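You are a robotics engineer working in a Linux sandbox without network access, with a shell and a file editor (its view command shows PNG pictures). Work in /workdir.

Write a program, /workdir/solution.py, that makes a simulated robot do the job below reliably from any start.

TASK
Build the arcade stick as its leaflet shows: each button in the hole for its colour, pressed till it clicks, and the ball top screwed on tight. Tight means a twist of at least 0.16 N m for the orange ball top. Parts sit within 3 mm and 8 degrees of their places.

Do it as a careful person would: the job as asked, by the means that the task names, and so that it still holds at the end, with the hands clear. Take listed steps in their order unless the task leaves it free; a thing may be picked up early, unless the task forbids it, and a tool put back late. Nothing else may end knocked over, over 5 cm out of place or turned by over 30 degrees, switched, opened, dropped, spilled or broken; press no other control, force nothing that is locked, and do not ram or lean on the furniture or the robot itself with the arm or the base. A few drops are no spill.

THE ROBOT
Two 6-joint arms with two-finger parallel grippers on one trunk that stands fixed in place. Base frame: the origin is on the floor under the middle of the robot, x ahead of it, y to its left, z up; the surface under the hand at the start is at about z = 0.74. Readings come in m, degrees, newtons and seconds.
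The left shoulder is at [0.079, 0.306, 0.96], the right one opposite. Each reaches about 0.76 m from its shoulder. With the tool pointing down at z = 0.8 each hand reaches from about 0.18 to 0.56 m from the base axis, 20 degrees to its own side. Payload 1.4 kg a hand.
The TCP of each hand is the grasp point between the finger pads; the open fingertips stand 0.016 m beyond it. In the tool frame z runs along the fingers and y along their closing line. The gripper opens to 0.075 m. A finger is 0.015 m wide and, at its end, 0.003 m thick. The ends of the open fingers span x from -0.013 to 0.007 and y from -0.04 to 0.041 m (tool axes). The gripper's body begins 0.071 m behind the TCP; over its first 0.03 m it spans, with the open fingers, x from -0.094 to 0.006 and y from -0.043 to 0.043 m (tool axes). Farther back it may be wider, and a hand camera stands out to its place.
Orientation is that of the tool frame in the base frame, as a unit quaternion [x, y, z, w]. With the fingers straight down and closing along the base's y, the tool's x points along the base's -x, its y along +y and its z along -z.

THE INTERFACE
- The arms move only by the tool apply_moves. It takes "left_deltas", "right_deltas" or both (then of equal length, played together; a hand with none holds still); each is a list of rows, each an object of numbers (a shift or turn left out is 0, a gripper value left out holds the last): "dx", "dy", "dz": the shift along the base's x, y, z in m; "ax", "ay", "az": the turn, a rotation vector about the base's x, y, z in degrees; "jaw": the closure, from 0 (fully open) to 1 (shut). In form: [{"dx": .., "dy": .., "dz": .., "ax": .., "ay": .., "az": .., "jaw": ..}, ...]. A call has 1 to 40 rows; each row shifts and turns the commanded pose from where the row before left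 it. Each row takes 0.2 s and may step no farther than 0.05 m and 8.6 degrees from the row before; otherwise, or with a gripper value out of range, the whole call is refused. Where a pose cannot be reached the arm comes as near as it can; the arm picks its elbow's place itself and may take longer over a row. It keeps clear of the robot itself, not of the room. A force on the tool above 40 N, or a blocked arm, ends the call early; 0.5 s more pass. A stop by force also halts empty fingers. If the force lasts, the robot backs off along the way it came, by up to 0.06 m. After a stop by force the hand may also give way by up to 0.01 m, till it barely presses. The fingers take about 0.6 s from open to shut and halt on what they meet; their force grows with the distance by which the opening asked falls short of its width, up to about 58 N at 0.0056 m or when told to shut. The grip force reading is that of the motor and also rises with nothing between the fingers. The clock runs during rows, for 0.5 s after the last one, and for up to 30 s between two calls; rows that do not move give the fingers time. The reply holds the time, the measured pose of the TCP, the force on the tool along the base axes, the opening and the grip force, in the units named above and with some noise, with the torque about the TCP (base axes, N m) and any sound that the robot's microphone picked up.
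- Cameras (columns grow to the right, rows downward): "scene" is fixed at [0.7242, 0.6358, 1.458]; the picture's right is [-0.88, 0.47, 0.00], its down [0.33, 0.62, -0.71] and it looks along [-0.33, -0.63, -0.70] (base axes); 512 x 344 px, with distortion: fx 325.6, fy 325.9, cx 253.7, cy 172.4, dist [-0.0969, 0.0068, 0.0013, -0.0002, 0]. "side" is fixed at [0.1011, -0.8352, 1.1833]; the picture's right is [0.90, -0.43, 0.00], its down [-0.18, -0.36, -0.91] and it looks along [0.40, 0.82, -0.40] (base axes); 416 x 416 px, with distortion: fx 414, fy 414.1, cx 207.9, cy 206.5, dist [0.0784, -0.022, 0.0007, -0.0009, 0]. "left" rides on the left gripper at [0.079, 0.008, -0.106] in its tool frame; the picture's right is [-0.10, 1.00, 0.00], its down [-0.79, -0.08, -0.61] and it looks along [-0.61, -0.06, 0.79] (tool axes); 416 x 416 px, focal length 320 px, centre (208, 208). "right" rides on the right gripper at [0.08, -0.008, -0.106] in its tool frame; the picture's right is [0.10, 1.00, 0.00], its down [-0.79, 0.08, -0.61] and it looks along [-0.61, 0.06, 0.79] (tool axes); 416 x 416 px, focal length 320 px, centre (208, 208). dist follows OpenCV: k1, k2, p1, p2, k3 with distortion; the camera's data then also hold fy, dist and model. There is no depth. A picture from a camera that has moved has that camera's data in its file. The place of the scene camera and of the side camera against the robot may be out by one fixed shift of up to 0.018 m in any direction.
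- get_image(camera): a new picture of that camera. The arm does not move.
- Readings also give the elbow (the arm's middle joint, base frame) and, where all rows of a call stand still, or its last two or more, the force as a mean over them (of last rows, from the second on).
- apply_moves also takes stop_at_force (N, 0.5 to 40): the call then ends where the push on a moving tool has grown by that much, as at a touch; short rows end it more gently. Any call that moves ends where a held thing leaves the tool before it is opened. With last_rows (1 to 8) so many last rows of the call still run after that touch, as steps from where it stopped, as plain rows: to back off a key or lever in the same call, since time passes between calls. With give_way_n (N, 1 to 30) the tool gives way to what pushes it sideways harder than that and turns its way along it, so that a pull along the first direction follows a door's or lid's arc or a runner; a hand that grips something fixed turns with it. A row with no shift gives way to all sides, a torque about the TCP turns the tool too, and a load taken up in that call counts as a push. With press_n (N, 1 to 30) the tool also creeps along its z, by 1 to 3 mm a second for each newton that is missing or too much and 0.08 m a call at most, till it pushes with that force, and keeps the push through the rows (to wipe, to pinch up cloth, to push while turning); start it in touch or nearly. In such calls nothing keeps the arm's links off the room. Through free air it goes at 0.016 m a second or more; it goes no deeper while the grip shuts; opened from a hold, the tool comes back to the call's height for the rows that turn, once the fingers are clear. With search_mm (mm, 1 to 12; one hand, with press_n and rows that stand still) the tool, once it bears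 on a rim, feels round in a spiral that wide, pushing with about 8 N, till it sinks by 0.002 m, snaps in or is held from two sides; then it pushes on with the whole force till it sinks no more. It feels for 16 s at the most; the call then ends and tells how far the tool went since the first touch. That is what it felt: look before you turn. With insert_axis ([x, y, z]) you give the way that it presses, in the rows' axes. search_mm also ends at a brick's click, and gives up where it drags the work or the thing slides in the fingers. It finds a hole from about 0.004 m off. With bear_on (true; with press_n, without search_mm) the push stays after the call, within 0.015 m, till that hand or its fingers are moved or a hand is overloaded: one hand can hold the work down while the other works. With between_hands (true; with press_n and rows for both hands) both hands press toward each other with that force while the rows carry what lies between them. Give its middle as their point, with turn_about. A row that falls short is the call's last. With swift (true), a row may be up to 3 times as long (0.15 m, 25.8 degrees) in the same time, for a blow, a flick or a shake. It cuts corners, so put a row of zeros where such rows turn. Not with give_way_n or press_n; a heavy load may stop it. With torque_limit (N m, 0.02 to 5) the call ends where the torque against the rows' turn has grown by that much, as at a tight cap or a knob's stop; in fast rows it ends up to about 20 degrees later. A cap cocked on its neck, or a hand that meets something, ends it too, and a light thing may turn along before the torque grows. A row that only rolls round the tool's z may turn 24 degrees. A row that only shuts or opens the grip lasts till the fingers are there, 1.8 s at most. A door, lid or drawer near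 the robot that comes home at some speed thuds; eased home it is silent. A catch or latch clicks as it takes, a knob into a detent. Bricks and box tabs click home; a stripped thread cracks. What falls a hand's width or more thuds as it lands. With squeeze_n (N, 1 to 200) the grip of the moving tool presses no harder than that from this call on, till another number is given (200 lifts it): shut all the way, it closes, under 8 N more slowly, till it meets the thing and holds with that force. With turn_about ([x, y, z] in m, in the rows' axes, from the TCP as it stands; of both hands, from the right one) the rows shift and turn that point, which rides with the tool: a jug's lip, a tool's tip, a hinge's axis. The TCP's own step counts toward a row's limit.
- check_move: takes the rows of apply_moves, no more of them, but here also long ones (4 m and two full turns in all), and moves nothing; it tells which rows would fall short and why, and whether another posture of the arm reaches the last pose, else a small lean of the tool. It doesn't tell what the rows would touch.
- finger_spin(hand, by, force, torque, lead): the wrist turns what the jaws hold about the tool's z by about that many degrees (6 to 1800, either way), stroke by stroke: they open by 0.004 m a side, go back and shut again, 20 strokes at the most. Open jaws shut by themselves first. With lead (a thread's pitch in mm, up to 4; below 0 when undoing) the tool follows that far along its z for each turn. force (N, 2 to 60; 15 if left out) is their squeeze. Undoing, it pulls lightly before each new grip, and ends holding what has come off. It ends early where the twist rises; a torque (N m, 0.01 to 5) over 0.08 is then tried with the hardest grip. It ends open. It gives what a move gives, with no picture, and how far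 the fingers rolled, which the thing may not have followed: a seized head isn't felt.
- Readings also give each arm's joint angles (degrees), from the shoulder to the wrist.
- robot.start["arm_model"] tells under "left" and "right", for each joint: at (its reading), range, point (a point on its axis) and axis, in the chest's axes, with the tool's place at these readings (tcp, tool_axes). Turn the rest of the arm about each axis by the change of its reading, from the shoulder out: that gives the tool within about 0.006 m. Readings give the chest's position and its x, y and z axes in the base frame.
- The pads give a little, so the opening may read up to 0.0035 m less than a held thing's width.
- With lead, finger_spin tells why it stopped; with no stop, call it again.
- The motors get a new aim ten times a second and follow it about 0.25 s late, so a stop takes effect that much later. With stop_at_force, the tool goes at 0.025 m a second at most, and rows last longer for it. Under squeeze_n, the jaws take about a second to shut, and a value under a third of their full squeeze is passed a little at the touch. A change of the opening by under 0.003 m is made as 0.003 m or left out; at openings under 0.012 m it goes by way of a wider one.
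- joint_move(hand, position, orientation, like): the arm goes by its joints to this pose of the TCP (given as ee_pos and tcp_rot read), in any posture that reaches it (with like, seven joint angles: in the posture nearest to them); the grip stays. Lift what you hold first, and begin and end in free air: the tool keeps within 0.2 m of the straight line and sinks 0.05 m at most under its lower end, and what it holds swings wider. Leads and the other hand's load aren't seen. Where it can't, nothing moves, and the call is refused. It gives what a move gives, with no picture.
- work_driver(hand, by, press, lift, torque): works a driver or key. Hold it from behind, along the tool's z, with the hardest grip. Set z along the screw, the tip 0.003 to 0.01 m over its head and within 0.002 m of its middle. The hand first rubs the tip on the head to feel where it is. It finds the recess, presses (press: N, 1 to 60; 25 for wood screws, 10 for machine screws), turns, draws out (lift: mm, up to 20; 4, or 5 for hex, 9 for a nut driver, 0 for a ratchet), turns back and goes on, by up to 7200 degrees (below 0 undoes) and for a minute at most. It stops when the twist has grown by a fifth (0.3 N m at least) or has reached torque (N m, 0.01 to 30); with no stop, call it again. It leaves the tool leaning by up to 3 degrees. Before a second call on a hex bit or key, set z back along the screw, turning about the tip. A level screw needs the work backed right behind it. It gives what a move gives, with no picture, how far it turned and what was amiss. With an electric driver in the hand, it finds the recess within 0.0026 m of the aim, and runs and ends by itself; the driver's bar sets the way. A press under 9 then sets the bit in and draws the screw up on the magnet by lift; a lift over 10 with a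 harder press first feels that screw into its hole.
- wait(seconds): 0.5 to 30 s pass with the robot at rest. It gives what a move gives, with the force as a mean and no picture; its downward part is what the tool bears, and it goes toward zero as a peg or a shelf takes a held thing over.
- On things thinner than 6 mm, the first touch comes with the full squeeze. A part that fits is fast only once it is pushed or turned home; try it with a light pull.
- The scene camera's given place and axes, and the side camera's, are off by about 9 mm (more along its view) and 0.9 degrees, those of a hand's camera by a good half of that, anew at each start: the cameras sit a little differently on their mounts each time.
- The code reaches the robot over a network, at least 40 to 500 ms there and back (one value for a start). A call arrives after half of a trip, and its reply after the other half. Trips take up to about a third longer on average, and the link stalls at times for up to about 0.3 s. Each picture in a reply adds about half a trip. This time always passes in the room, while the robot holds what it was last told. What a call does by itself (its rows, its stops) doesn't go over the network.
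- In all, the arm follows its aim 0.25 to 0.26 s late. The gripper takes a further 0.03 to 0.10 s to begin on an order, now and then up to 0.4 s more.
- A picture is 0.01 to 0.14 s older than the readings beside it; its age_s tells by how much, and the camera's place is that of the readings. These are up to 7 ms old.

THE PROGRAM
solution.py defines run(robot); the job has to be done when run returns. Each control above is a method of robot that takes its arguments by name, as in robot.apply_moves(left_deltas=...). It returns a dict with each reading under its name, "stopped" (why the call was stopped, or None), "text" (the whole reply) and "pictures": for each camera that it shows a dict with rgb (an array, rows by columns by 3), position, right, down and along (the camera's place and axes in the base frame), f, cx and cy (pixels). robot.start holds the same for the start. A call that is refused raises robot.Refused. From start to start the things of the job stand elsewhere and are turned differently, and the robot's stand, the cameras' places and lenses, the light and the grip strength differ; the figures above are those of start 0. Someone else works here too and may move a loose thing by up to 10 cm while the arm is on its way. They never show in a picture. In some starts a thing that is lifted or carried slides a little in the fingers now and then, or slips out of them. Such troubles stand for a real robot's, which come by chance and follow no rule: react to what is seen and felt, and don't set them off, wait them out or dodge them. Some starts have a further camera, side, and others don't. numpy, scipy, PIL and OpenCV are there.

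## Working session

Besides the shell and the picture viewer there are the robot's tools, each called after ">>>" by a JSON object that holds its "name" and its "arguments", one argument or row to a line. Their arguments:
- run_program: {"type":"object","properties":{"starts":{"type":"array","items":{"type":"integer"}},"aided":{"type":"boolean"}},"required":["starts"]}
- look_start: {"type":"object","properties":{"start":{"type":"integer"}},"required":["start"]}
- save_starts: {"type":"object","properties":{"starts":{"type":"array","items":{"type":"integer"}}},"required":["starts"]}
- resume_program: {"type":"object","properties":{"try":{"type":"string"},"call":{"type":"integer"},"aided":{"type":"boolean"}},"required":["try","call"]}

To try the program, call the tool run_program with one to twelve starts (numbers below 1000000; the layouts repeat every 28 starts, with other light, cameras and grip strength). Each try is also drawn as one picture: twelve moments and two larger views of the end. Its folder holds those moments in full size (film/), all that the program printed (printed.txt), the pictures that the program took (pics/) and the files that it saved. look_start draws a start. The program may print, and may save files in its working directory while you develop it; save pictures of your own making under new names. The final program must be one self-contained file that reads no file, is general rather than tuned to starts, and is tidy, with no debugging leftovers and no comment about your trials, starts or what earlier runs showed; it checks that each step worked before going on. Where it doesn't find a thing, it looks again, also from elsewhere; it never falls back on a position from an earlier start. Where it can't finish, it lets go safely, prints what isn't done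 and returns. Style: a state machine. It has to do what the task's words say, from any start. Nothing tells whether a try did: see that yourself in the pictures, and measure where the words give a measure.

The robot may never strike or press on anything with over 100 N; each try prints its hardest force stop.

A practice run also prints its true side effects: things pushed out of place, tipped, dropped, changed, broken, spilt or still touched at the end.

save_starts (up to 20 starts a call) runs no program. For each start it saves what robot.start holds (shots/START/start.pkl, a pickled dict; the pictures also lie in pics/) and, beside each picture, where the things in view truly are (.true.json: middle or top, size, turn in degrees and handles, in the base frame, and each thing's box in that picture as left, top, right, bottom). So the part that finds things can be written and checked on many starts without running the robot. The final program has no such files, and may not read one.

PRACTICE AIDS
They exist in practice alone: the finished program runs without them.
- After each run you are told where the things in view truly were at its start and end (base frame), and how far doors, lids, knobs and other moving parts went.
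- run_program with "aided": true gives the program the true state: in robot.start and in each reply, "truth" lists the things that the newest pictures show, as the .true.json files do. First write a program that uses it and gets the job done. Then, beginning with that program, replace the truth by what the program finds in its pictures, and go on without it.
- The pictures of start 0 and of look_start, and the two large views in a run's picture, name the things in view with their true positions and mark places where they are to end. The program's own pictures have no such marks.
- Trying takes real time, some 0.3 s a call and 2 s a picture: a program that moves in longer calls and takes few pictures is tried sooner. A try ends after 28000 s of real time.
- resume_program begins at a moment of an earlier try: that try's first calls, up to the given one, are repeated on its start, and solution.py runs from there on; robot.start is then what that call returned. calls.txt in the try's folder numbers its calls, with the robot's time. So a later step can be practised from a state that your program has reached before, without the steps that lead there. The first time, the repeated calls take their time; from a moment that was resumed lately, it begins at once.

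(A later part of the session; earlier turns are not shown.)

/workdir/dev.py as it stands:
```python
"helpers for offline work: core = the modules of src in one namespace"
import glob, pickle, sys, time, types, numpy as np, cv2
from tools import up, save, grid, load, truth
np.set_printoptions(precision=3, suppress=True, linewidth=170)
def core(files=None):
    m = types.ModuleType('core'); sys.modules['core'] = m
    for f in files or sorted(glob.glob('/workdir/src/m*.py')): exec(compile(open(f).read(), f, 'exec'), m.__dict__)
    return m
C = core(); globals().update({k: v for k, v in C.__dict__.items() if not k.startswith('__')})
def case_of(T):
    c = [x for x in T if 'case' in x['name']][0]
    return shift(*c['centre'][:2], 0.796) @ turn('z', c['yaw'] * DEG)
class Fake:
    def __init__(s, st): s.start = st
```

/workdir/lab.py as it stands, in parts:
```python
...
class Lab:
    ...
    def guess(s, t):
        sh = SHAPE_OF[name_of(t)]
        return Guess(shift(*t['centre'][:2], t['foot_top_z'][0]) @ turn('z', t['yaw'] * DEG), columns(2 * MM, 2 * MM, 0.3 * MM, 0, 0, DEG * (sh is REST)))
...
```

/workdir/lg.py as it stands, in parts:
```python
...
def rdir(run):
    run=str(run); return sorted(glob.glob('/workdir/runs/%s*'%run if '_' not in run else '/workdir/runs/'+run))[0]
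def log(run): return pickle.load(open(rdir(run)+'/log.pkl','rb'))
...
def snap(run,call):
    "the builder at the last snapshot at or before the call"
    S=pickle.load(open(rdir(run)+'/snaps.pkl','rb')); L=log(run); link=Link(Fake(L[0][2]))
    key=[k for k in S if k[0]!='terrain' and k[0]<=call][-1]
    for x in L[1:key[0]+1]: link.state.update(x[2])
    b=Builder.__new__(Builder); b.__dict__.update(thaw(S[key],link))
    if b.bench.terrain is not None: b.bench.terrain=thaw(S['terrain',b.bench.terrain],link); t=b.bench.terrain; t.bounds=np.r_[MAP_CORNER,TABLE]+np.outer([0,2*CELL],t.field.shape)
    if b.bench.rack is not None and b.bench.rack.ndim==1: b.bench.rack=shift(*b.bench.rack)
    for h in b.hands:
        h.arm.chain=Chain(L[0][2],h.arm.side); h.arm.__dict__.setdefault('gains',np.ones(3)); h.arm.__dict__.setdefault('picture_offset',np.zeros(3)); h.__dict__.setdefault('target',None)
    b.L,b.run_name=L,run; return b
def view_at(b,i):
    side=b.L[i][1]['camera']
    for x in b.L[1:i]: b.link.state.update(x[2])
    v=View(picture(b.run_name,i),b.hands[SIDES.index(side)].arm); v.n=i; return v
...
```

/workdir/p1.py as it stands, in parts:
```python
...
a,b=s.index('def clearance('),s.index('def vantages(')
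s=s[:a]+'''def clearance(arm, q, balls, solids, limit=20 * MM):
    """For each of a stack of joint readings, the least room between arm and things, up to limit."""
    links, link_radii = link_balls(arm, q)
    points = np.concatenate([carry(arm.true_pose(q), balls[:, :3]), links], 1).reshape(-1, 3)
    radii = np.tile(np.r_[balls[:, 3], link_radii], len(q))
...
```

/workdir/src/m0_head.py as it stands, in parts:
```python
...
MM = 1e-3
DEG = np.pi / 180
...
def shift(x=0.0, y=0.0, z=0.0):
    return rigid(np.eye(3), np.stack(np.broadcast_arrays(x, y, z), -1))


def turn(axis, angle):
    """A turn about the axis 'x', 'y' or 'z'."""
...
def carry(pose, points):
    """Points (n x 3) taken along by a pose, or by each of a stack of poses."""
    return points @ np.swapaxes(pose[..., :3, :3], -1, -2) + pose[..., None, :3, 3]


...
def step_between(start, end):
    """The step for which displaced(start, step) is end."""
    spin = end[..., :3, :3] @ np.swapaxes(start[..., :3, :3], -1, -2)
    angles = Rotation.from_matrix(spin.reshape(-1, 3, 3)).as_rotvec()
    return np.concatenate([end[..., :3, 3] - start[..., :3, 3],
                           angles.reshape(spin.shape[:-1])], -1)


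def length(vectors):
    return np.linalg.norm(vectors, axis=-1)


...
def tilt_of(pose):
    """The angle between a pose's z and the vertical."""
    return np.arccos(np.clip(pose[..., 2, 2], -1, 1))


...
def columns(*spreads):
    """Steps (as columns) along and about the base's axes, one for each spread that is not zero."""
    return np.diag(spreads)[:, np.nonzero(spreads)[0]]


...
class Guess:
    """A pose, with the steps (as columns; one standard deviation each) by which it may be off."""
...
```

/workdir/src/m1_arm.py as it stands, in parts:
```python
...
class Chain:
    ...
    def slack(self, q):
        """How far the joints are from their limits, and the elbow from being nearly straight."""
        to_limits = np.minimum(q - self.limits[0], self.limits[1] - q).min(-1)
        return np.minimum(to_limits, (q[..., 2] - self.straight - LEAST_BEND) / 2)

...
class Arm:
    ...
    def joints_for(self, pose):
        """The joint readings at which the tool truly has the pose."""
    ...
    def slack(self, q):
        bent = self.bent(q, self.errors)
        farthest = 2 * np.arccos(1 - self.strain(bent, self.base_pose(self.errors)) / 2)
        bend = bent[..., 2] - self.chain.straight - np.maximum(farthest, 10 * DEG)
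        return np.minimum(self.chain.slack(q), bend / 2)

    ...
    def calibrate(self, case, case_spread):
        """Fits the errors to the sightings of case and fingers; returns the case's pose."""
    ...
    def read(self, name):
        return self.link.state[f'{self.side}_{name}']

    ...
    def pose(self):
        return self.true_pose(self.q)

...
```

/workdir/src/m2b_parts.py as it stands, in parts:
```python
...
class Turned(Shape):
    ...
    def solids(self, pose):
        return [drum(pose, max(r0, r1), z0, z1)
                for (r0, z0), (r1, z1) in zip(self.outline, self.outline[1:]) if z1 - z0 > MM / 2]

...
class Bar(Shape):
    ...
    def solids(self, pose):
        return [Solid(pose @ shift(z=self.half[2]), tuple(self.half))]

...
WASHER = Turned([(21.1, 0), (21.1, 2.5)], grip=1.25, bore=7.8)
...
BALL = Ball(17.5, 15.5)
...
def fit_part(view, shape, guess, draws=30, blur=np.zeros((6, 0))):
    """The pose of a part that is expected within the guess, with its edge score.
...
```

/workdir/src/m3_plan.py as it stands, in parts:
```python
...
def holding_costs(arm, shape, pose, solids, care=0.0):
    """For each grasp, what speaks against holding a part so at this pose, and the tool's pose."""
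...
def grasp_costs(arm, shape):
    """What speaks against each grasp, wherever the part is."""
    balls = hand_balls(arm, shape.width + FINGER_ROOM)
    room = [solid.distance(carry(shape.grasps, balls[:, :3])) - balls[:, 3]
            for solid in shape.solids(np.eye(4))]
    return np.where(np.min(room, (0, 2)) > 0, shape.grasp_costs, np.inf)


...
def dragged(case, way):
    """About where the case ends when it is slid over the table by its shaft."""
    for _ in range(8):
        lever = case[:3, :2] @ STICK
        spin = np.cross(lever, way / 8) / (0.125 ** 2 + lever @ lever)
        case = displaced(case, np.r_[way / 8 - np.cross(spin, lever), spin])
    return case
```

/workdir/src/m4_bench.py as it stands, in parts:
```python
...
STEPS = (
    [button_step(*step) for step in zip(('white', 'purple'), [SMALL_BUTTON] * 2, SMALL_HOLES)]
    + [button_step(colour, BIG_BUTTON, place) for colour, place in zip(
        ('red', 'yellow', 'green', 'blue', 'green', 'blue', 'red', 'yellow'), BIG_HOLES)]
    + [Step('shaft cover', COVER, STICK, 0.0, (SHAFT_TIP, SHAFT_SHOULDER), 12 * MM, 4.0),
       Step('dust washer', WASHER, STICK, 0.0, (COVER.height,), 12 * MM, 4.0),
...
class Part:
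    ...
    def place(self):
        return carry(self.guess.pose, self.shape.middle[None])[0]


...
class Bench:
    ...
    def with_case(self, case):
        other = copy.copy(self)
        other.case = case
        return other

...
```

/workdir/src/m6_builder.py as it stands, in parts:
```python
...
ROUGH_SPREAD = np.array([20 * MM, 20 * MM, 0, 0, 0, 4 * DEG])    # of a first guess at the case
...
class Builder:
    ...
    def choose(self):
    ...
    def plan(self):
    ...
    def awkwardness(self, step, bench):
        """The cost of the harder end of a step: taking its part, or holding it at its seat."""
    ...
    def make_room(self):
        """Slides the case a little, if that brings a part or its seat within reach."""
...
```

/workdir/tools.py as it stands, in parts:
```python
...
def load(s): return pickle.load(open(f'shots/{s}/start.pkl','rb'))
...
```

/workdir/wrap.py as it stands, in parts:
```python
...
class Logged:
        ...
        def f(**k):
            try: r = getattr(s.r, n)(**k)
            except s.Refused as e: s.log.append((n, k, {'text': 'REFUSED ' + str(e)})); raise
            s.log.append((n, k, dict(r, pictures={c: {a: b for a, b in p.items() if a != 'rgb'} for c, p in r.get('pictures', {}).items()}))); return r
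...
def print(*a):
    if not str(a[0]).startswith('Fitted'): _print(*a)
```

```bash
cd /workdir && python3 - <<'E'
s=open('lg.py').read()
s=s.replace("    for h in b.hands:\n        h.arm.chain=","    for h in b.hands:\n        h.arm.chain=",1)
s=s.replace("def view_at(b,i):",'''def resnap(run,call):
    "a snapshot with the arms calibrated anew"
    S=pickle.load(open(rdir(run)+'/snaps.pkl','rb')); a=snap(run,min(k[0] for k in S if k[1]=='choose')); b=snap(run,call)
    for h,g in zip(a.hands,b.hands):
        h.arm.calibrate(a.bench.case,ROUGH_SPREAD*1e-3); g.arm.errors,g.arm.error_spread=h.arm.errors,h.arm.error_spread
    return b
def view_at(b,i):''')
open('lg.py','w').write(s)
E
cat > t109.py <<'E'
from t83 import *
b=resnap('046_start165',460)
for i in (464,466,468,492,494,496,498,500):
    v=view_at(b,i); g=Guess(shift(0.668,-0.015,0.7555-BALL.middle[2]),columns(8*MM,8*MM,8*MM,0,0,0)); f=fit_part(v,BALL,g); print(i,'free fit',(carry(f.seen,BALL.middle[None])[0]*1e3).round(1),round(f.score,2))
b=resnap('046_start165',380); B=b.bench; print(B.case[:2,3],[(p.name,p.place.round(3)) for p in B.loose])
ball=STEPS[12]; part=[p for p in B.loose if p.name=='ball top'][0]
for x in (0,-20,-30,-40):
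  for y in (-30,-15,0,15,30):
    m=B.with_case(dragged(B.case,np.array([x,y,0])*MM)); st=step_between(B.case,m.case)
    print(x,y,'shift %.0f swing %.0f'%(length(st[:3])*1e3,st[5]/DEG),[round(b.awkwardness(s,m),1) for s in STEPS[10:]],[round((holding_costs(a,BALL,part.guess.pose,m.solids(part))[0]+grasp_costs(a,BALL)).min(),1) for a in b.arms])
E
python3 t109.py; python3 lg.py calls 046_start165 380 408 | cut -c1-150; sed -n 95,150p src/m2b_parts.py
```

```text
464 free fit [669.9 -15.6 755.1] 0.71
466 free fit [669.8 -13.2 754.7] 0.62
468 free fit [669.1 -13.5 755. ] 0.64
492 free fit [669.7 -14.6 754.9] 0.75
494 free fit [669.9 -13.  754.9] 0.61
496 free fit [669.2 -13.6 754.8] 0.64
498 free fit [669.1 -14.7 754.4] 0.64
500 free fit [667.4 -18.2 754.7] 0.63
[ 0.504 -0.022] [('ball top', array([ 0.671, -0.015,  0.755])), ('dust washer', array([0.684, 0.221, 0.755])), ('shaft cover', array([0.565, 0.186, 0.763])), ('palm rest', array([0.397, 0.383, 0.749]))]
0 -30 shift 30 swing -1 [np.float64(0.7), np.float64(3.4), np.float64(inf), np.float64(3.6)] [np.float64(inf), np.float64(inf)]
0 -15 shift 15 swing -1 [np.float64(0.7), np.float64(3.4), np.float64(inf), np.float64(3.6)] [np.float64(inf), np.float64(inf)]
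0 0 shift 0 swing 0 [np.float64(0.6), np.float64(3.3), np.float64(inf), np.float64(3.6)] [np.float64(inf), np.float64(inf)]
0 15 shift 15 swing 1 [np.float64(0.5), np.float64(3.3), np.float64(inf), np.float64(3.6)] [np.float64(inf), np.float64(inf)]
0 30 shift 30 swing 1 [np.float64(1.0), np.float64(3.3), np.float64(inf), np.float64(3.6)] [np.float64(inf), np.float64(inf)]
-20 -30 shift 34 swing 3 [np.float64(0.6), np.float64(3.3), np.float64(25.2), np.float64(3.6)] [np.float64(25.2), np.float64(inf)]
-20 -15 shift 21 swing 4 [np.float64(0.5), np.float64(3.3), np.float64(inf), np.float64(3.6)] [np.float64(inf), np.float64(inf)]
-20 0 shift 13 swing 4 [np.float64(0.5), np.float64(3.3), np.float64(inf), np.float64(3.6)] [np.float64(inf), np.float64(inf)]
-20 15 shift 18 swing 5 [np.float64(0.4), np.float64(3.3), np.float64(inf), np.float64(3.6)] [np.float64(inf), np.float64(inf)]
-20 30 shift 31 swing 5 [np.float64(1.0), np.float64(3.3), np.float64(inf), np.float64(3.6)] [np.float64(inf), np.float64(inf)]
-30 -30 shift 38 swing 5 [np.float64(0.5), np.float64(3.3), np.float64(15.0), np.float64(3.6)] [np.float64(15.0), np.float64(inf)]
-30 -15 shift 26 swing 6 [np.float64(0.5), np.float64(3.3), np.float64(24.5), np.float64(3.6)] [np.float64(24.5), np.float64(inf)]
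-30 0 shift 19 swing 7 [np.float64(0.4), np.float64(3.3), np.float64(inf), np.float64(3.6)] [np.float64(inf), np.float64(inf)]
-30 15 shift 23 swing 7 [np.float64(0.4), np.float64(3.3), np.float64(inf), np.float64(3.6)] [np.float64(inf), np.float64(inf)]
-30 30 shift 33 swing 8 [np.float64(1.0), np.float64(3.3), np.float64(inf), np.float64(3.6)] [np.float64(inf), np.float64(inf)]
-40 -30 shift 42 swing 8 [np.float64(0.5), np.float64(3.3), np.float64(15.0), np.float64(3.6)] [np.float64(15.0), np.float64(inf)]
-40 -15 shift 31 swing 8 [np.float64(0.4), np.float64(3.3), np.float64(15.0), np.float64(3.6)] [np.float64(15.0), np.float64(inf)]
-40 0 shift 25 swing 9 [np.float64(0.4), np.float64(3.3), np.float64(15.0), np.float64(3.6)] [np.float64(15.0), np.float64(inf)]
-40 15 shift 28 swing 9 [np.float64(0.6), np.float64(3.3), np.float64(22.4), np.float64(3.6)] [np.float64(22.4), np.float64(inf)]
-40 30 shift 37 swing 10 [np.float64(1.0), np.float64(3.3), np.float64(23.7), np.float64(3.6)] [np.float64(23.7), np.float64(inf)]
380 get_image
381 l 33 d [  14.9 -103.    39.2] jaw 0.57 p [519.8  74.9 875.7] F [2.1, -1.1, 0.1] Tz 0.01 w 32.8
382 get_image
383 l 20 d [ -2.   -2.3 -49.1]  p [517.9  72.  829.5] F [-2.9, 2.0, 0.4] Tz 0.0 w 32.8
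384 l 1 d [1.  0.2 2.2]  p [519.   72.3 830.6] F [-0.9, 1.6, -0.1] Tz 0.03 w 32.8
385 l 1 d [0. 0. 0.] jaw 1.00 p [518.6  72.7 828.6] F [-0.5, 1.4, -0.4] Tz 0.04 w 8.6
386 l 9 d [-18.6  16.6  -1.2]  p [517.7  75.8 828.5] F [5.0, -3.5, 1.2] Tz 0.05 w 8.6
387 l 4 d [-8.6  6.6 -2.8]  p [516.7  76.9 827.6] F [3.3, -3.0, 0.0] Tz 0.12 w 8.6
388 l 4 d [-8.7  6.5 -2.4]  p [516.7  77.4 828.1] F [7.0, -5.8, -0.2] Tz 0.08 w 8.6
389 l 4 d [-8.6  6.4 -1.9]  p [515.9  77.8 826.9] F [3.3, -3.6, -0.9] Tz 0.01 w 8.6
390 l 4 d [-8.7  6.5 -1.5]  p [515.7  78.2 827.4] F [9.1, -6.6, -0.4] Tz 0.02 w 8.6
391 l 4 d [-8.7  6.3 -1. ]  p [515.4  78.6 826.9] F [6.1, -6.1, 0.1] Tz 0.03 w 8.6
392 l 4 d [-8.7  6.3 -0.5]  p [513.8  79.6 827.3] F [9.5, -8.0, -0.3] Tz 0.04 w 8.6
393 l 4 d [-8.6  6.3 -0.1]  p [513.2  80.4 826.7] F [8.0, -7.2, 0.7] Tz 0.13 w 8.6
394 l 4 d [-8.6  6.1  0.4]  p [509.2  82.7 826.9] F [9.2, -8.3, -0.3] Tz 0.11 w 8.6
395 l 4 d [-8.4  6.1  0.8]  p [501.1  87.5 827.2] F [7.0, -7.7, 3.2] Tz 0.05 w 8.6
396 l 4 d [-8.4  6.   1.3]  p [498.1  89.5 827.4] F [9.8, -8.9, 0.5] Tz 0.04 w 8.6
397 l 4 d [ 84.8 -62.2   6.8]  p [501.7  84.5 828.6] F [-0.3, -0.6, 0.2] Tz 0.07 w 8.6
398 l 1 d [0. 0. 0.] jaw 0.57 p [499.9  86.2 828.4] F [1.0, 0.1, 0.3] Tz 0.01 w 31.7
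399 l 6 d [ 2. -3. 51.]  p [500.3  85.7 875.4] F [1.6, 0.3, 0.3] Tz 0.01 w 31.7
400 l 11 d [-73.  -46.   64.3] jaw 0.00 p [427.9  41.5 941.4] F [-0.3, -0.7, -0.2] Tz -0.02 w 74.8
401 get_image
402 l 27 d [ -55.6 -148.8  -15.3] jaw 0.00 p [ 371.7 -108.7  929. ] F [-0.2, 2.6, -0.4] Tz -0.04 w 74.8
403 get_image
404 l 37 d [-34.6 169.8 -21.2] jaw 0.00 p [336.8  60.8 904.7] F [0.2, 0.0, 0.4] Tz 0.01 w 74.8
405 get_image
406 l 40 d [130.9  33.3  14. ] jaw 0.00 p [467.7  94.4 921.4] F [-2.1, 0.1, 0.1] Tz -0.01 w 74.8
407 l 5 d [16.1  5.6  2.7]  p [482.9 100.2 923.5] F [-1.7, 0.0, -0.3] Tz 0.04 w 74.8
408 get_image
        toward = eye - self.middle
        sine = self.radius / length(toward)
        frame = Rotation.align_vectors([toward], [UP])[0].as_matrix()
        limb = circle(self.radius * np.sqrt(1 - sine ** 2), self.radius * sine, 60)
        return limb @ frame.T + self.middle, unit(np.cross(UP, limb)) @ frame.T, np.ones(60)


class Bar(Shape):
    """A block that is held across its y, given by its sizes and the rounding of its top (mm)."""

    faces, slants = (0, 1, 0), np.array([0, -3, 3, -6, 6]) * DEG

    def __init__(self, sizes, rounding):
        self.half, self.rounding = np.array(sizes) * MM / 2, rounding * MM
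        holds = [(along, 0, 12, (along / 30) ** 2) for along in range(-90, 91, 15)]
        super().__init__(*2 * self.half[1:], self.half[2], holds, np.arange(-180, 180, 5), 2)

    def solids(self, pose):
        return [Solid(pose @ shift(z=self.half[2]), tuple(self.half))]

    def hull(self):
        x, y, z = self.half
        return np.array(list(itertools.product(np.linspace(-x, x, 12), (-y, y), (0, 2 * z))))

    def edges(self, eye):
        """Only the outline: the rounded edges within it do not show."""
        points, tangents, eye = [], [], eye - self.half[2] * UP
        for axis, across in enumerate(([1, 2], [0, 2], [0, 1])):
            count = int(np.clip(self.half[axis] / (1.5 * MM), 4, 40))
            for signs in itertools.product((-1, 1), repeat=2):
                rounding = self.rounding * (axis == 2 or signs[1] > 0)
                middle = (self.half[across] - rounding) * signs
                toward = (eye[across] - middle) @ [1, 1j]
                grazing = np.arccos(min(rounding / abs(toward), 1))
                angles = np.angle(toward) + np.array([-grazing, grazing])
                normals = np.c_[np.cos(angles), np.sin(angles)]
                for normal in normals[(normals * signs > 0).all(1)]:
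                    line = np.zeros((count, 3))
                    line[:, across] = middle + rounding * normal
                    line[:, axis] = np.linspace(-1, 1, count) * (self.half[axis] - self.rounding)
                    points.append(line + self.half[2] * UP)
                    tangents.append(np.tile(np.eye(3)[axis], (count, 1)))
        points = np.vstack(points)
        return points, np.vstack(tangents), np.ones(len(points))


def button_shape(body, flange, cap):
    head = [(flange, 21), (flange, 23.8), (cap, 25.6), (cap, 29.9), (cap / 2, 32.2), (0, 33)]
    shape = Turned([(body, 0), (body, 21)] + head, grip=22.5, smooth=(1, 6))
    shape.head = Turned(head, grip=22.5, smooth=(4,))
    shape.stands, shape.lies = (0.0, np.pi), (np.arctan2(21, flange - body),)
    return shape


BIG_BUTTON = button_shape(14.25, 17.05, 12.55)
SMALL_BUTTON = button_shape(11.5, 13.9, 9.5)
```

```bash
cd /workdir && sed -n 1,94p src/m2b_parts.py; cat > t110.py <<'E'
from t83 import *
def latest():
    R={}
    for r in sorted(glob.glob('/workdir/runs/0[3-9]*_start*')):
        if os.path.exists(r+'/snaps.pkl') and int(os.path.basename(r)[:3]) in (34,35,38,44,45)+tuple(range(46,99)) and 'truth' in log(os.path.basename(r))[0][2]: R[int(r.split('start')[-1])%28]=os.path.basename(r)
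    return R
def one(x):
    s,run=x
    S=pickle.load(open(rdir(run)+'/snaps.pkl','rb')); b=resnap(run,min(k[0] for k in S if k[1]=='choose')); B=b.bench; out=[]
    b.__dict__.setdefault('slides',Counter()); b.__dict__.setdefault('home',None)
    for h in b.hands: h.bench=B; h.park=lambda:None; h.drag=lambda tool,way:out.append('slide %s at %d'%((way[:2]*1e3).round(),b.progress)); h.arm.shunned=[]
    b.sees_case=lambda p:True
    for p in B.loose:
        p.studied=True
        if p.shape is WASHER:
            t=next(t for x in b.L for t in x[2].get('truth') or [] if 'board' in t['name']); p.guess.pose=shift(*p.guess.pose[:3,3])@turn('z',t['yaw']*DEG)
    for k,st in enumerate(STEPS):
        try:
            b.choose(); 
            while b.plan()==b.make_room: b.make_room()
            t=b.transfer; q=t.arm.joints_for(t.take)
            if t.cost>11: out.append('%s %.0f lean %.0f slack %.1f%s'%(st.name,t.cost,180-tilt_of(t.take)/DEG,t.arm.slack(q)/DEG,'' if t.spot is None else ' spot'))
            B.loose.remove(b.part)
        except Setback as e: out.append('!!! '+str(e))
        B.fitted.append(st)
    return s,run,out
if __name__=='__main__':
    R=latest()
    if len(sys.argv)>1: R={k:v for k,v in R.items() if str(k) in sys.argv[1:]}
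    for s,run,out in mp.Pool(2).imap(one,sorted(R.items())): print(s,run,*out,sep=' | ',flush=True)
E
OMP_NUM_THREADS=1 python3 t110.py
```

```text
# -- the parts; each has its origin in the middle of its foot, and z up

INNER_WEIGHT = 0.3      # of an edge within a part's outline, which shade may wipe out


class Shape:
    """What the parts' shapes share: how they can be held, and which poses of them look alike."""

    stands, lies = (0.0,), ()      # the tilts at which it rests on an end, and on its side
    leans = ()                     # the yaws and tilts (degrees) at which it may lean on something
    slants = np.zeros(1)           # by which the pads may be out of level as they take it

    def __init__(self, width, height, grip, holds, pitches, spins, reversible=False):
        """A hold is a place along the part's x, its x and z on the tool (all mm), and a cost."""
        self.width, self.height, self.middle, self.reversible = width, height, grip * UP, reversible
        self.grasps = np.array([
            tool_pose([along * MM, 0, grip], 0, pitch) @ shift(-x * MM, 0, -z * MM)
            for along, x, z, _ in holds for pitch in pitches * DEG])
        self.grasp_costs = np.repeat([hold[-1] for hold in holds], len(pitches))
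        self.head = self           # what shows of it once it is fitted
        self.likes = turn('z', np.linspace(0, 2 * np.pi, spins, endpoint=False))
        if reversible:
            self.likes = np.vstack([self.likes, shift(z=height) @ turn('y', np.pi) @ self.likes])

    def resting(self, pose, level):
        """The pose, raised or lowered till the part lies on a level, or one for each point."""
        return shift(z=(level - carry(pose, self.hull())[..., 2]).max(-1)) @ pose

    def lying(self, place, yaw, tilt, level):
        """The pose in which the part lies on a level, with its middle above a place."""
        middle = shift(*place) @ turn('z', yaw) @ turn('y', tilt)
        return self.resting(middle @ shift(z=-self.height / 2), level)


class Turned(Shape):
    """A part that is round about its z, given by its outline from the foot up (r, z in mm)."""

    faces = (1, 1, 0)              # the axes that span the directions in which pads can lie on it

    def __init__(self, outline, grip, bore=0.0, smooth=()):
        self.outline, self.bore = np.array(outline, float) * MM, bore * MM
        self.radius, height = self.outline.max(0)
        holds = [(0, 0, 9, 0), (0, 0, 12, 2), (0, 0, 14.5, 5), (0, 5, 15, 9)]
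        pitches = np.r_[-180:180:5, 52.5, 57, 58.5, 61.5, 63]
        super().__init__(2 * self.radius, height, grip * MM, holds, pitches, 24, bore > 0)
        rims = [circle(r, z, max(int(r * 2.4 / MM), 24))
                for r, z in [*self.outline, (self.bore, 0), (self.bore, height)] if r > MM]
        sharp = np.concatenate([np.full(len(rim), k not in smooth) for k, rim in enumerate(rims)])
        self.rims = np.vstack(rims), unit(np.cross(UP, np.vstack(rims))), sharp

    def solids(self, pose):
        return [drum(pose, max(r0, r1), z0, z1)
                for (r0, z0), (r1, z1) in zip(self.outline, self.outline[1:]) if z1 - z0 > MM / 2]

    def hull(self):
        return np.vstack([circle(r, z, 16) for r, z in self.outline])

    def blocks(self, points, directions):
        """Whether the part lies in the way from each point along its direction."""
        way = points[:, None] + directions[:, None] * np.geomspace(0.7, 45, 30)[:, None] * MM
        radius, heights = length(way[..., :2]), self.outline[:, 1]
        outer = np.interp(way[..., 2], heights + 1e-9 * np.arange(len(heights)), self.outline[:, 0],
                          left=0, right=0)
        return ((radius < outer - 0.05 * MM) & (radius > self.bore + 0.05 * MM)).any(1)

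    def edges(self, eye):
        """Points, tangents and weights of the edges seen from a place in the part's frame."""
        points, tangents, sharp = self.rims
        for (r0, z0), (r1, z1) in zip(self.outline, self.outline[1:]):
            if r0 == r1 and z1 - z0 > 3 * MM and length(eye[:2]) > 1.5 * r0:
                heights = np.linspace(z0 + MM, z1 - MM, int((z1 - z0) / (2 * MM)))
                angles = bearing(eye) + np.array([-1, 1]) * np.arccos(r0 / length(eye[:2]))
                sides = np.array([(r0 * np.cos(a), r0 * np.sin(a), z)
                                  for a in angles for z in heights])
                points, tangents = np.vstack([points, sides]), np.vstack([tangents, 0 * sides + UP])
                sharp = np.r_[sharp, np.ones(len(sides), bool)]
        toward = unit(eye - points)
        inner = self.blocks(points, -toward)
        seen = ~self.blocks(points, toward) & (sharp | ~inner)
        return points[seen], tangents[seen], np.where(inner, INNER_WEIGHT, 1)[seen]


class Ball(Turned):
    """A ball with a flat round its threaded hole."""

    faces = (1, 1, 1)

    def __init__(self, radius, middle):
        angles = np.r_[np.arcsin(-middle / radius), np.arange(-45, 91, 15) * DEG]
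        super().__init__(np.c_[radius * np.cos(angles), middle + radius * np.sin(angles)], middle)

    def edges(self, eye):
0 | 038_start84 | purple button 21 lean 55 slack 3.5 | palm rest 13 lean 15 slack 48.8
1 | 044_start141 | red button 16 lean 55 slack 2.7 | palm rest 14 lean 20 slack 18.9
2 | 044_start142
3 | 044_start143
4 | 046_start172 | palm rest 18 lean 0 slack 43.6 spot
5 | 044_start145 | palm rest 15 lean 20 slack 6.9
6 | 044_start146 | palm rest 16 lean 25 slack 26.7
7 | 046_start175 | slide [-36. -13.] at 10 | shaft cover 20 lean 38 slack 10.2 spot | ball top 12 lean 40 slack 9.0
9 | 046_start177 | green button 27 lean 58 slack 1.2 | slide [-38.   0.] at 10 | ball top 17 lean 52 slack 3.2 spot
10 | 044_start150 | palm rest 21 lean 10 slack 6.5 spot
11 | 045_start151 | dust washer 21 lean 50 slack 24.2 | palm rest 12 lean 20 slack 32.8
12 | 045_start152
13 | 046_start181 | slide [-26. -10.] at 3 | dust washer 12 lean 30 slack 10.4 | ball top 13 lean 50 slack 11.1 spot | palm rest 18 lean 0 slack 39.1 spot
14 | 045_start154 | shaft cover 21 lean 50 slack 41.4 spot
15 | 045_start155
16 | 046_start184 | palm rest 30 lean 30 slack 7.6 spot
17 | 045_start157 | ball top 14 lean 52 slack 7.6 spot | palm rest 35 lean 16 slack 3.1 spot
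18 | 044_start158 | dust washer 12 lean 30 slack 8.5
19 | 046_start187 | dust washer 22 lean 45 slack 8.6 | palm rest 17 lean 30 slack 7.0
20 | 045_start160 | dust washer 13 lean 35 slack 14.4
21 | 046_start189 | slide [26. 10.] at 3
22 | 045_start162 | slide [-14.  12.] at 10 | dust washer 17 lean 40 slack 13.8 | ball top 14 lean 50 slack 5.8 spot
23 | 045_start163 | palm rest 13 lean 20 slack 45.9
24 | 046_start164 | slide [ -7. -37.] at 1 | purple button 22 lean 55 slack 2.1 | dust washer 13 lean 30 slack 7.1 | palm rest 18 lean 0 slack 48.1 spot
25 | 046_start165 | slide [-36. -13.] at 10 | dust washer 14 lean 35 slack 6.7 | ball top 29 lean 55 slack 2.4 spot
26 | 046_start166 | slide [ -9. -16.] at 10 | palm rest 12 lean 20 slack 33.1
27 | 038_start83 | slide [-36. -13.] at 10 | dust washer 24 lean 52 slack 6.7 | palm rest 19 lean 0 slack 24.2 spot
```

```bash
cd /workdir && cp -r src old/src_ctx13b; grep -v colour runs/046_start164/trace.txt | sed -n '/purple/,/red button/p' | cut -c1-200; grep -v colour runs/046_start181/trace.txt | grep -B3 -A2 "blocked\|get at" | cut -c1-200; grep -v colour runs/046_start189/trace.txt | grep -B3 -A2 "blocked\|get at" | cut -c1-200
```

```text
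122-122 choose 0s  === purple button 
122-122 plan 0s  right cost 8.3 lean 40 direct
122-143 make_room 47s  
143-143 plan 0s  right cost 8.3 lean 40 direct
143-143 plan 3s  left cost 20.1 lean 55 direct
143-157 pick 8s 0.74/0.7 0.38/1.3 0.35/0.7 0.37/2.2 0.37/0.6 0.39/0.6 SETBACK the hand does not get at the purple button
157-160 recover 1s  
160-169 reassess 8s  
169-169 choose 0s  === purple button 
169-169 plan 7s  left cost 27.1 lean 55 direct
169-183 pick 9s 0.74/1.2 0.47/1.6 0.35/0.7 0.34/1.1 0.36/1.4 0.40/2.3 SETBACK the hand does not get at the purple button
183-186 recover 1s  
186-192 reassess 6s  
192-192 choose 0s  === purple button 
192-192 plan 7s  left cost 32.0 lean 55 direct
192-203 pick 7s 0.72/1.9 0.43/1.2 0.38/1.2 
203-211 bring 5s 0.34/2.1 0.37/1.1 0.59/2.0 
211-220 inspect 8s 0.35/1.1 0.48/1.1 0.40/0.8 0.66/0.7 0.30/1.2 0.58/1.3 SETBACK the purple button is not in its seat
220-223 recover 1s  
223-232 reassess 7s  
232-232 choose 0s  === purple button 
232-232 plan 0s  right cost 7.9 lean 26 direct
232-241 pick 4s 0.63/1.4 
241-249 bring 6s 0.52/1.9 0.53/2.1 0.52/2.2 
249-252 inspect 2s 0.51/2.2 0.60/2.7 0.55/0.9 0.56/2.3 
252-256 press 2s  
256-256 choose 0s  === red button 
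181-185 press 2s  
185-185 choose 0s  === yellow button 
185-185 plan 0s  right cost 2.6 lean 0 direct
185-199 make_room 41s  SETBACK the right arm stopped in row 4 (right hand): the arm was blocked; the commanded pose is now the measured one
199-202 recover 1s  
202-211 reassess 6s  
211-211 choose 0s  === yellow button 
211-211 plan 0s  right cost 2.6 lean 0 direct
211-228 make_room 32s  SETBACK the right arm stopped in row 4 (right hand): the arm was blocked; the commanded pose is now the measured one
228-231 recover 1s  
231-241 reassess 6s  
--
362-366 press 2s  
366-366 choose 0s  === blue button 
366-366 plan 2s  right cost 4.8 lean 20 direct
366-378 pick 6s 0.68/0.6 0.61/3.1 0.46/0.6 0.43/1.7 0.64/1.8 0.42/1.4 SETBACK the hand does not get at the blue button
378-381 recover 1s  
381-383 reassess 1s  
183-187 press 2s  
187-187 choose 0s  === yellow button 
187-187 plan 1s  left cost 2.6 lean 0 direct
187-203 make_room 28s  SETBACK the left arm stopped in row 4 (left hand): the arm was blocked; the commanded pose is now the measured one
203-206 recover 1s  
206-217 reassess 8s  
```

```bash
cd /workdir && python3 lg.py calls 046_start181 186 200 | cut -c1-170; python3 lg.py calls 046_start181 212 229 | cut -c1-170;  python3 lg.py calls 046_start189 188 204 | cut -c1-170; python3 lg.py calls 046_start164 143 157 | cut -c1-170; python3 lg.py calls 046_start181 366 378 | cut -c1-170; grep -v colour runs/046_start181/trace.txt | sed -n '/^231/,/^2[89]/p' | cut -c1-100
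```

```text
186 r 10 d [-90.6 -13.   14.7] jaw 0.57 p [374.4 -77.3 876. ] F [2.1, 2.0, 0.2] Tz 0.0 w 31.8
187 get_image
188 r 20 d [ -0.8   2.8 -48.6]  p [373.6 -72.8 831.8] F [-0.4, 0.5, 0.2] Tz 0.05 w 31.8
189 r 1 d [0.  0.2 2.8]  p [373.6 -73.  832.1] F [-0.5, 0.1, -0.2] Tz 0.01 w 31.8
190 r 1 d [0. 0. 0.] jaw 1.00 p [374.7 -73.9 831.9] F [-0.1, 0.2, 0.9] Tz 0.0 w 8.4
191 r 12 d [-32.1 -13.   -0.1]  p [370.5 -74.2 833.8] F [6.3, 0.4, 0.0] Tz 0.02 w 8.8
192 r 4 d [-10.   -5.   -0.8]  p [370.  -73.9 833.5] F [6.8, -0.2, -0.4] Tz 0.03 w 8.8
193 r 4 d [-9.9 -5.1 -0.3]  p [369.6 -73.8 833.5] F [7.8, 1.3, 0.6] Tz 0.11 w 8.8
194 r 4 d [-9.8 -5.   0.1]  p [369.1 -73.9 833.3] F [8.0, 0.8, -1.4] Tz 0.06 w 8.8
195 r 4 d [-9.7 -5.   0.7]  p [368.6 -73.7 833.4] F [11.2, 2.5, 0.6] Tz 0.04 w 8.8
196 r 4 d [-9.6 -5.   1. ]  p [368.2 -73.8 833.2] F [12.7, 3.3, -0.9] Tz 0.06 w 8.8
197 r 4 d [-9.5 -4.9  1.5]  p [367.5 -73.7 832.9] F [13.9, 2.1, -0.2] Tz 0.0 w 8.8
198 r 4 d [-9.3 -4.9  2. ]  p [367.  -73.7 832.9] F [14.7, 3.5, 0.3] Tz 0.04 w 8.8
199 r 4 d [-9.2 -4.7  2.4]  p [370.1 -74.9 833.4] F [0.1, -1.6, 1.9] Tz -0.06 w 8.8 stops so far: 1 stopped in row 4 (right hand): the arm was blocked
200 r 1 d [0. 0. 0.]  p [369.8 -75.  833.4] F [0.7, -1.4, 0.6] Tz 0.02 w 8.8 stops so far: 1
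212 r 20 d [-57.  -45.6 -60.8] jaw 0.57 p [370.3 -77.4 876.4] F [1.5, 1.4, 0.3] Tz 0.02 w 31.8 stops so far: 1
213 get_image
214 r 20 d [  0.5   0.5 -49.1]  p [371.4 -76.6 830.5] F [-1.4, 0.1, 0.6] Tz -0.03 w 31.8 stops so far: 1
215 r 1 d [0.7 0.1 1.9]  p [371.1 -76.8 830.6] F [-0.4, -0.7, 0.4] Tz 0.02 w 31.8 stops so far: 1
216 r 1 d [0. 0. 0.] jaw 1.00 p [371.4 -75.4 831. ] F [0.4, -1.0, -0.4] Tz 0.0 w 8.4 stops so far: 1
217 r 9 d [-23.8  -7.3   0.4]  p [368.  -74.7 832.1] F [5.9, 1.7, 0.3] Tz 0.04 w 8.8 stops so far: 1
218 r 4 d [-9.8 -5.1 -1. ]  p [367.  -74.7 832.1] F [6.2, 0.3, -0.3] Tz 0.0 w 8.8 stops so far: 1
219 r 4 d [-9.8 -5.1 -0.6]  p [366.5 -74.5 831.8] F [6.3, 0.2, 0.2] Tz 0.0 w 8.8 stops so far: 1
220 r 4 d [-9.7 -5.2  0. ]  p [366.1 -74.5 831.7] F [7.1, 1.6, -0.4] Tz 0.0 w 8.8 stops so far: 1
221 r 4 d [-9.7 -5.1  0.4]  p [365.4 -74.3 831.9] F [10.1, 2.3, -0.2] Tz -0.05 w 8.8 stops so far: 1
222 r 4 d [-9.5 -5.1  0.8]  p [364.8 -74.3 831.7] F [11.4, 2.2, -0.6] Tz 0.0 w 8.8 stops so far: 1
223 r 4 d [-9.4 -5.   1.3]  p [364.4 -74.2 831.7] F [13.3, 2.7, -2.2] Tz 0.01 w 8.8 stops so far: 1
224 r 4 d [-9.3 -5.   1.8]  p [364.  -74.1 831.5] F [14.3, 3.8, -1.2] Tz 0.02 w 8.8 stops so far: 1
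225 r 4 d [-9.1 -4.9  2.2]  p [361.  -74.9 831.7] F [15.2, 4.4, -0.3] Tz -0.04 w 8.8 stops so far: 1
226 r 4 d [-9.  -4.9  2.6]  p [355.8 -77.1 830.8] F [13.2, 4.2, -0.4] Tz -0.05 w 8.8 stops so far: 1
227 r 4 d [-8.8 -4.7  3.1]  p [349.8 -79.8 830.9] F [14.4, 4.9, 0.4] Tz -0.06 w 8.4 stops so far: 1
228 r 4 d [-8.5 -4.6  3.4]  p [352.  -81.6 831.3] F [0.5, -0.1, 0.7] Tz -0.08 w 8.4 stops so far: 2 stopped in row 4 (right hand): the arm was blocked
229 r 1 d [0. 0. 0.]  p [351.5 -81.8 831.4] F [1.4, -0.2, 0.3] Tz -0.06 w 8.4 stops so far: 2
188 l 12 d [-72.   51.2  17.2] jaw 0.57 p [304.3 444.  877.4] F [-0.8, -0.2, 0.2] Tz 0.0 w 31.9
189 get_image
190 l 21 d [ -0.8   1.9 -50.1]  p [303.9 447.1 829.2] F [-0.5, -0.5, -0.2] Tz 0.01 w 31.9
191 l 1 d [0.9 0.3 1.6]  p [303.4 447.2 829.7] F [-0.4, -0.1, -0.4] Tz 0.01 w 31.9
192 l 1 d [0. 0. 0.] jaw 1.00 p [304.  446.1 829.7] F [0.2, -1.6, 0.1] Tz 0.02 w 8.5
193 l 12 d [32.9 11.1  0.6]  p [307.2 446.2 830.1] F [-7.3, -1.2, -0.4] Tz -0.03 w 8.5
194 l 4 d [10.3  4.7  0.3]  p [307.6 446.5 830.1] F [-7.1, -1.3, 0.2] Tz 0.09 w 8.4
195 l 4 d [10.3  4.6  0.9]  p [307.9 446.8 829.9] F [-8.4, -3.4, 0.1] Tz 0.04 w 8.4
196 l 4 d [10.3  4.7  1.3]  p [308.3 447.2 830. ] F [-6.6, -0.1, 0.0] Tz 0.0 w 8.4
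197 l 4 d [10.4  4.7  1.9]  p [308.8 447.1 830.1] F [-9.3, -1.1, -0.1] Tz -0.01 w 8.4
198 l 4 d [10.3  4.6  2.3]  p [310.5 448.  829.9] F [-10.2, -2.2, 0.9] Tz 0.02 w 8.4
199 l 4 d [10.4  4.6  2.8]  p [312.2 449.  829.7] F [-11.8, -2.1, 1.2] Tz 0.01 w 8.4
200 l 4 d [10.3  4.6  3.3]  p [317.1 452.1 829.6] F [-12.3, -3.3, -0.2] Tz -0.04 w 8.4
201 l 4 d [10.2  4.5  3.8]  p [321.5 454.3 829.7] F [-13.5, -3.3, 1.1] Tz -0.08 w 8.4
202 l 4 d [10.2  4.4  4.3]  p [332.1 460.4 829.7] F [-11.5, -2.0, -1.0] Tz -0.21 w 8.5
203 l 4 d [10.1  4.4  4.7]  p [335.8 463.  829.8] F [1.2, 0.1, 1.7] Tz -0.1 w 8.4 stops so far: 1 stopped in row 4 (left hand): the arm was blocked
204 l 1 d [0. 0. 0.]  p [336.  463.  829.8] F [1.1, -0.6, 1.7] Tz -0.04 w 8.4 stops so far: 1
143 get_image
144 r 28 d [-297.1 -292.7   71.2]  p [ 179.3 -499.5 1002.5] F [1.2, -1.8, 0.4] Tz 0.01 w 75.1
145 l 40 d [ 454.5 -315.8 -147.9] jaw 0.47 p [650.5 196.2 858.8] F [-3.7, -0.8, -0.4] Tz 0.04 w 40.0
146 l 10 d [  -4.  -184.9  -40.7]  p [645.5  11.4 817.4] F [-2.0, 0.2, -0.7] Tz 0.0 w 40.0
147 get_image
148 l 12 d [  6.7 -16.9 -29.7]  p [653.5  -6.6 788.9] F [-0.3, 0.1, 0.2] Tz -0.01 w 40.0
149 get_image
150 l 7 d [  2.4  -7.1 -16.6]  p [654.5 -14.6 771.6] F [-3.1, 1.3, 0.7] Tz -0.01 w 40.0
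151 get_image
152 l 2 d [1.9 1.2 0.7]  p [657.5 -14.4 773.1] F [3.3, -0.5, -0.2] Tz -0.02 w 40.0
153 get_image
154 l 2 d [ 0.3  2.9 -0.5]  p [657.7 -12.5 771.4] F [2.0, -0.8, -0.6] Tz 0.03 w 40.0
155 get_image
156 l 2 d [0.3 1.6 1.3]  p [655.   -9.9 765.4] F [-0.4, -0.7, -0.4] Tz -0.01 w 40.0
157 get_image
366 r 6 d [-0.8 -0.3 33.1]  p [ 445.8 -113.1  855.8] F [1.7, 0.3, 0.0] Tz 0.01 w 0.0 stops so far: 2
367 r 17 d [ 173.8 -250.6  -31.2] jaw 0.39 p [ 621.1 -363.1  829.2] F [2.9, -0.5, -0.4] Tz 0.03 w 45.8 stops so far: 2
368 get_image
369 r 13 d [  3.3   0.7 -32.4]  p [ 624.6 -362.8  800.1] F [1.3, -0.4, -0.1] Tz 0.02 w 45.8 stops so far: 2
370 get_image
371 r 9 d [  3.8  -0.7 -20.2]  p [ 628.2 -363.6  777.6] F [-0.9, 0.9, -0.1] Tz 0.0 w 45.8 stops so far: 2
372 get_image
373 r 2 d [0.4 0.6 2.2]  p [ 626.7 -363.1  774.2] F [0.8, 0.5, -1.2] Tz -0.02 w 45.8 stops so far: 2
374 get_image
375 r 3 d [2.4 0.3 6.1]  p [ 633.5 -363.7  789.1] F [-0.2, 0.3, -0.2] Tz 0.0 w 45.8 stops so far: 2
376 get_image
377 r 4 d [-4.7  1.4 -9.3]  p [ 624.2 -361.7  771.4] F [-0.7, 0.0, 0.1] Tz -0.01 w 45.8 stops so far: 2
378 get_image
231-241 reassess 6s  
241-241 choose 0s  === yellow button 
241-241 plan 6s  left cost 11.3 lean 50 direct
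241-259 pick 10s 0.58/0.2 0.57/0.9 0.47/1.8 0.42/1.7 0.46/2.2 0.44/0.5 
259-265 put_aside 6s 0.55/1.3 0.55/0.9 0.55/0.6 
265-271 reassess 5s  
271-271 choose 0s  === yellow button 
271-271 plan 1s  right cost 3.9 lean 15 direct
271-281 pick 5s 0.58/0.5 0.47/2.1 0.30/0.8 
281-289 bring 5s 0.37/1.9 0.36/0.8 0.36/0.5 
```

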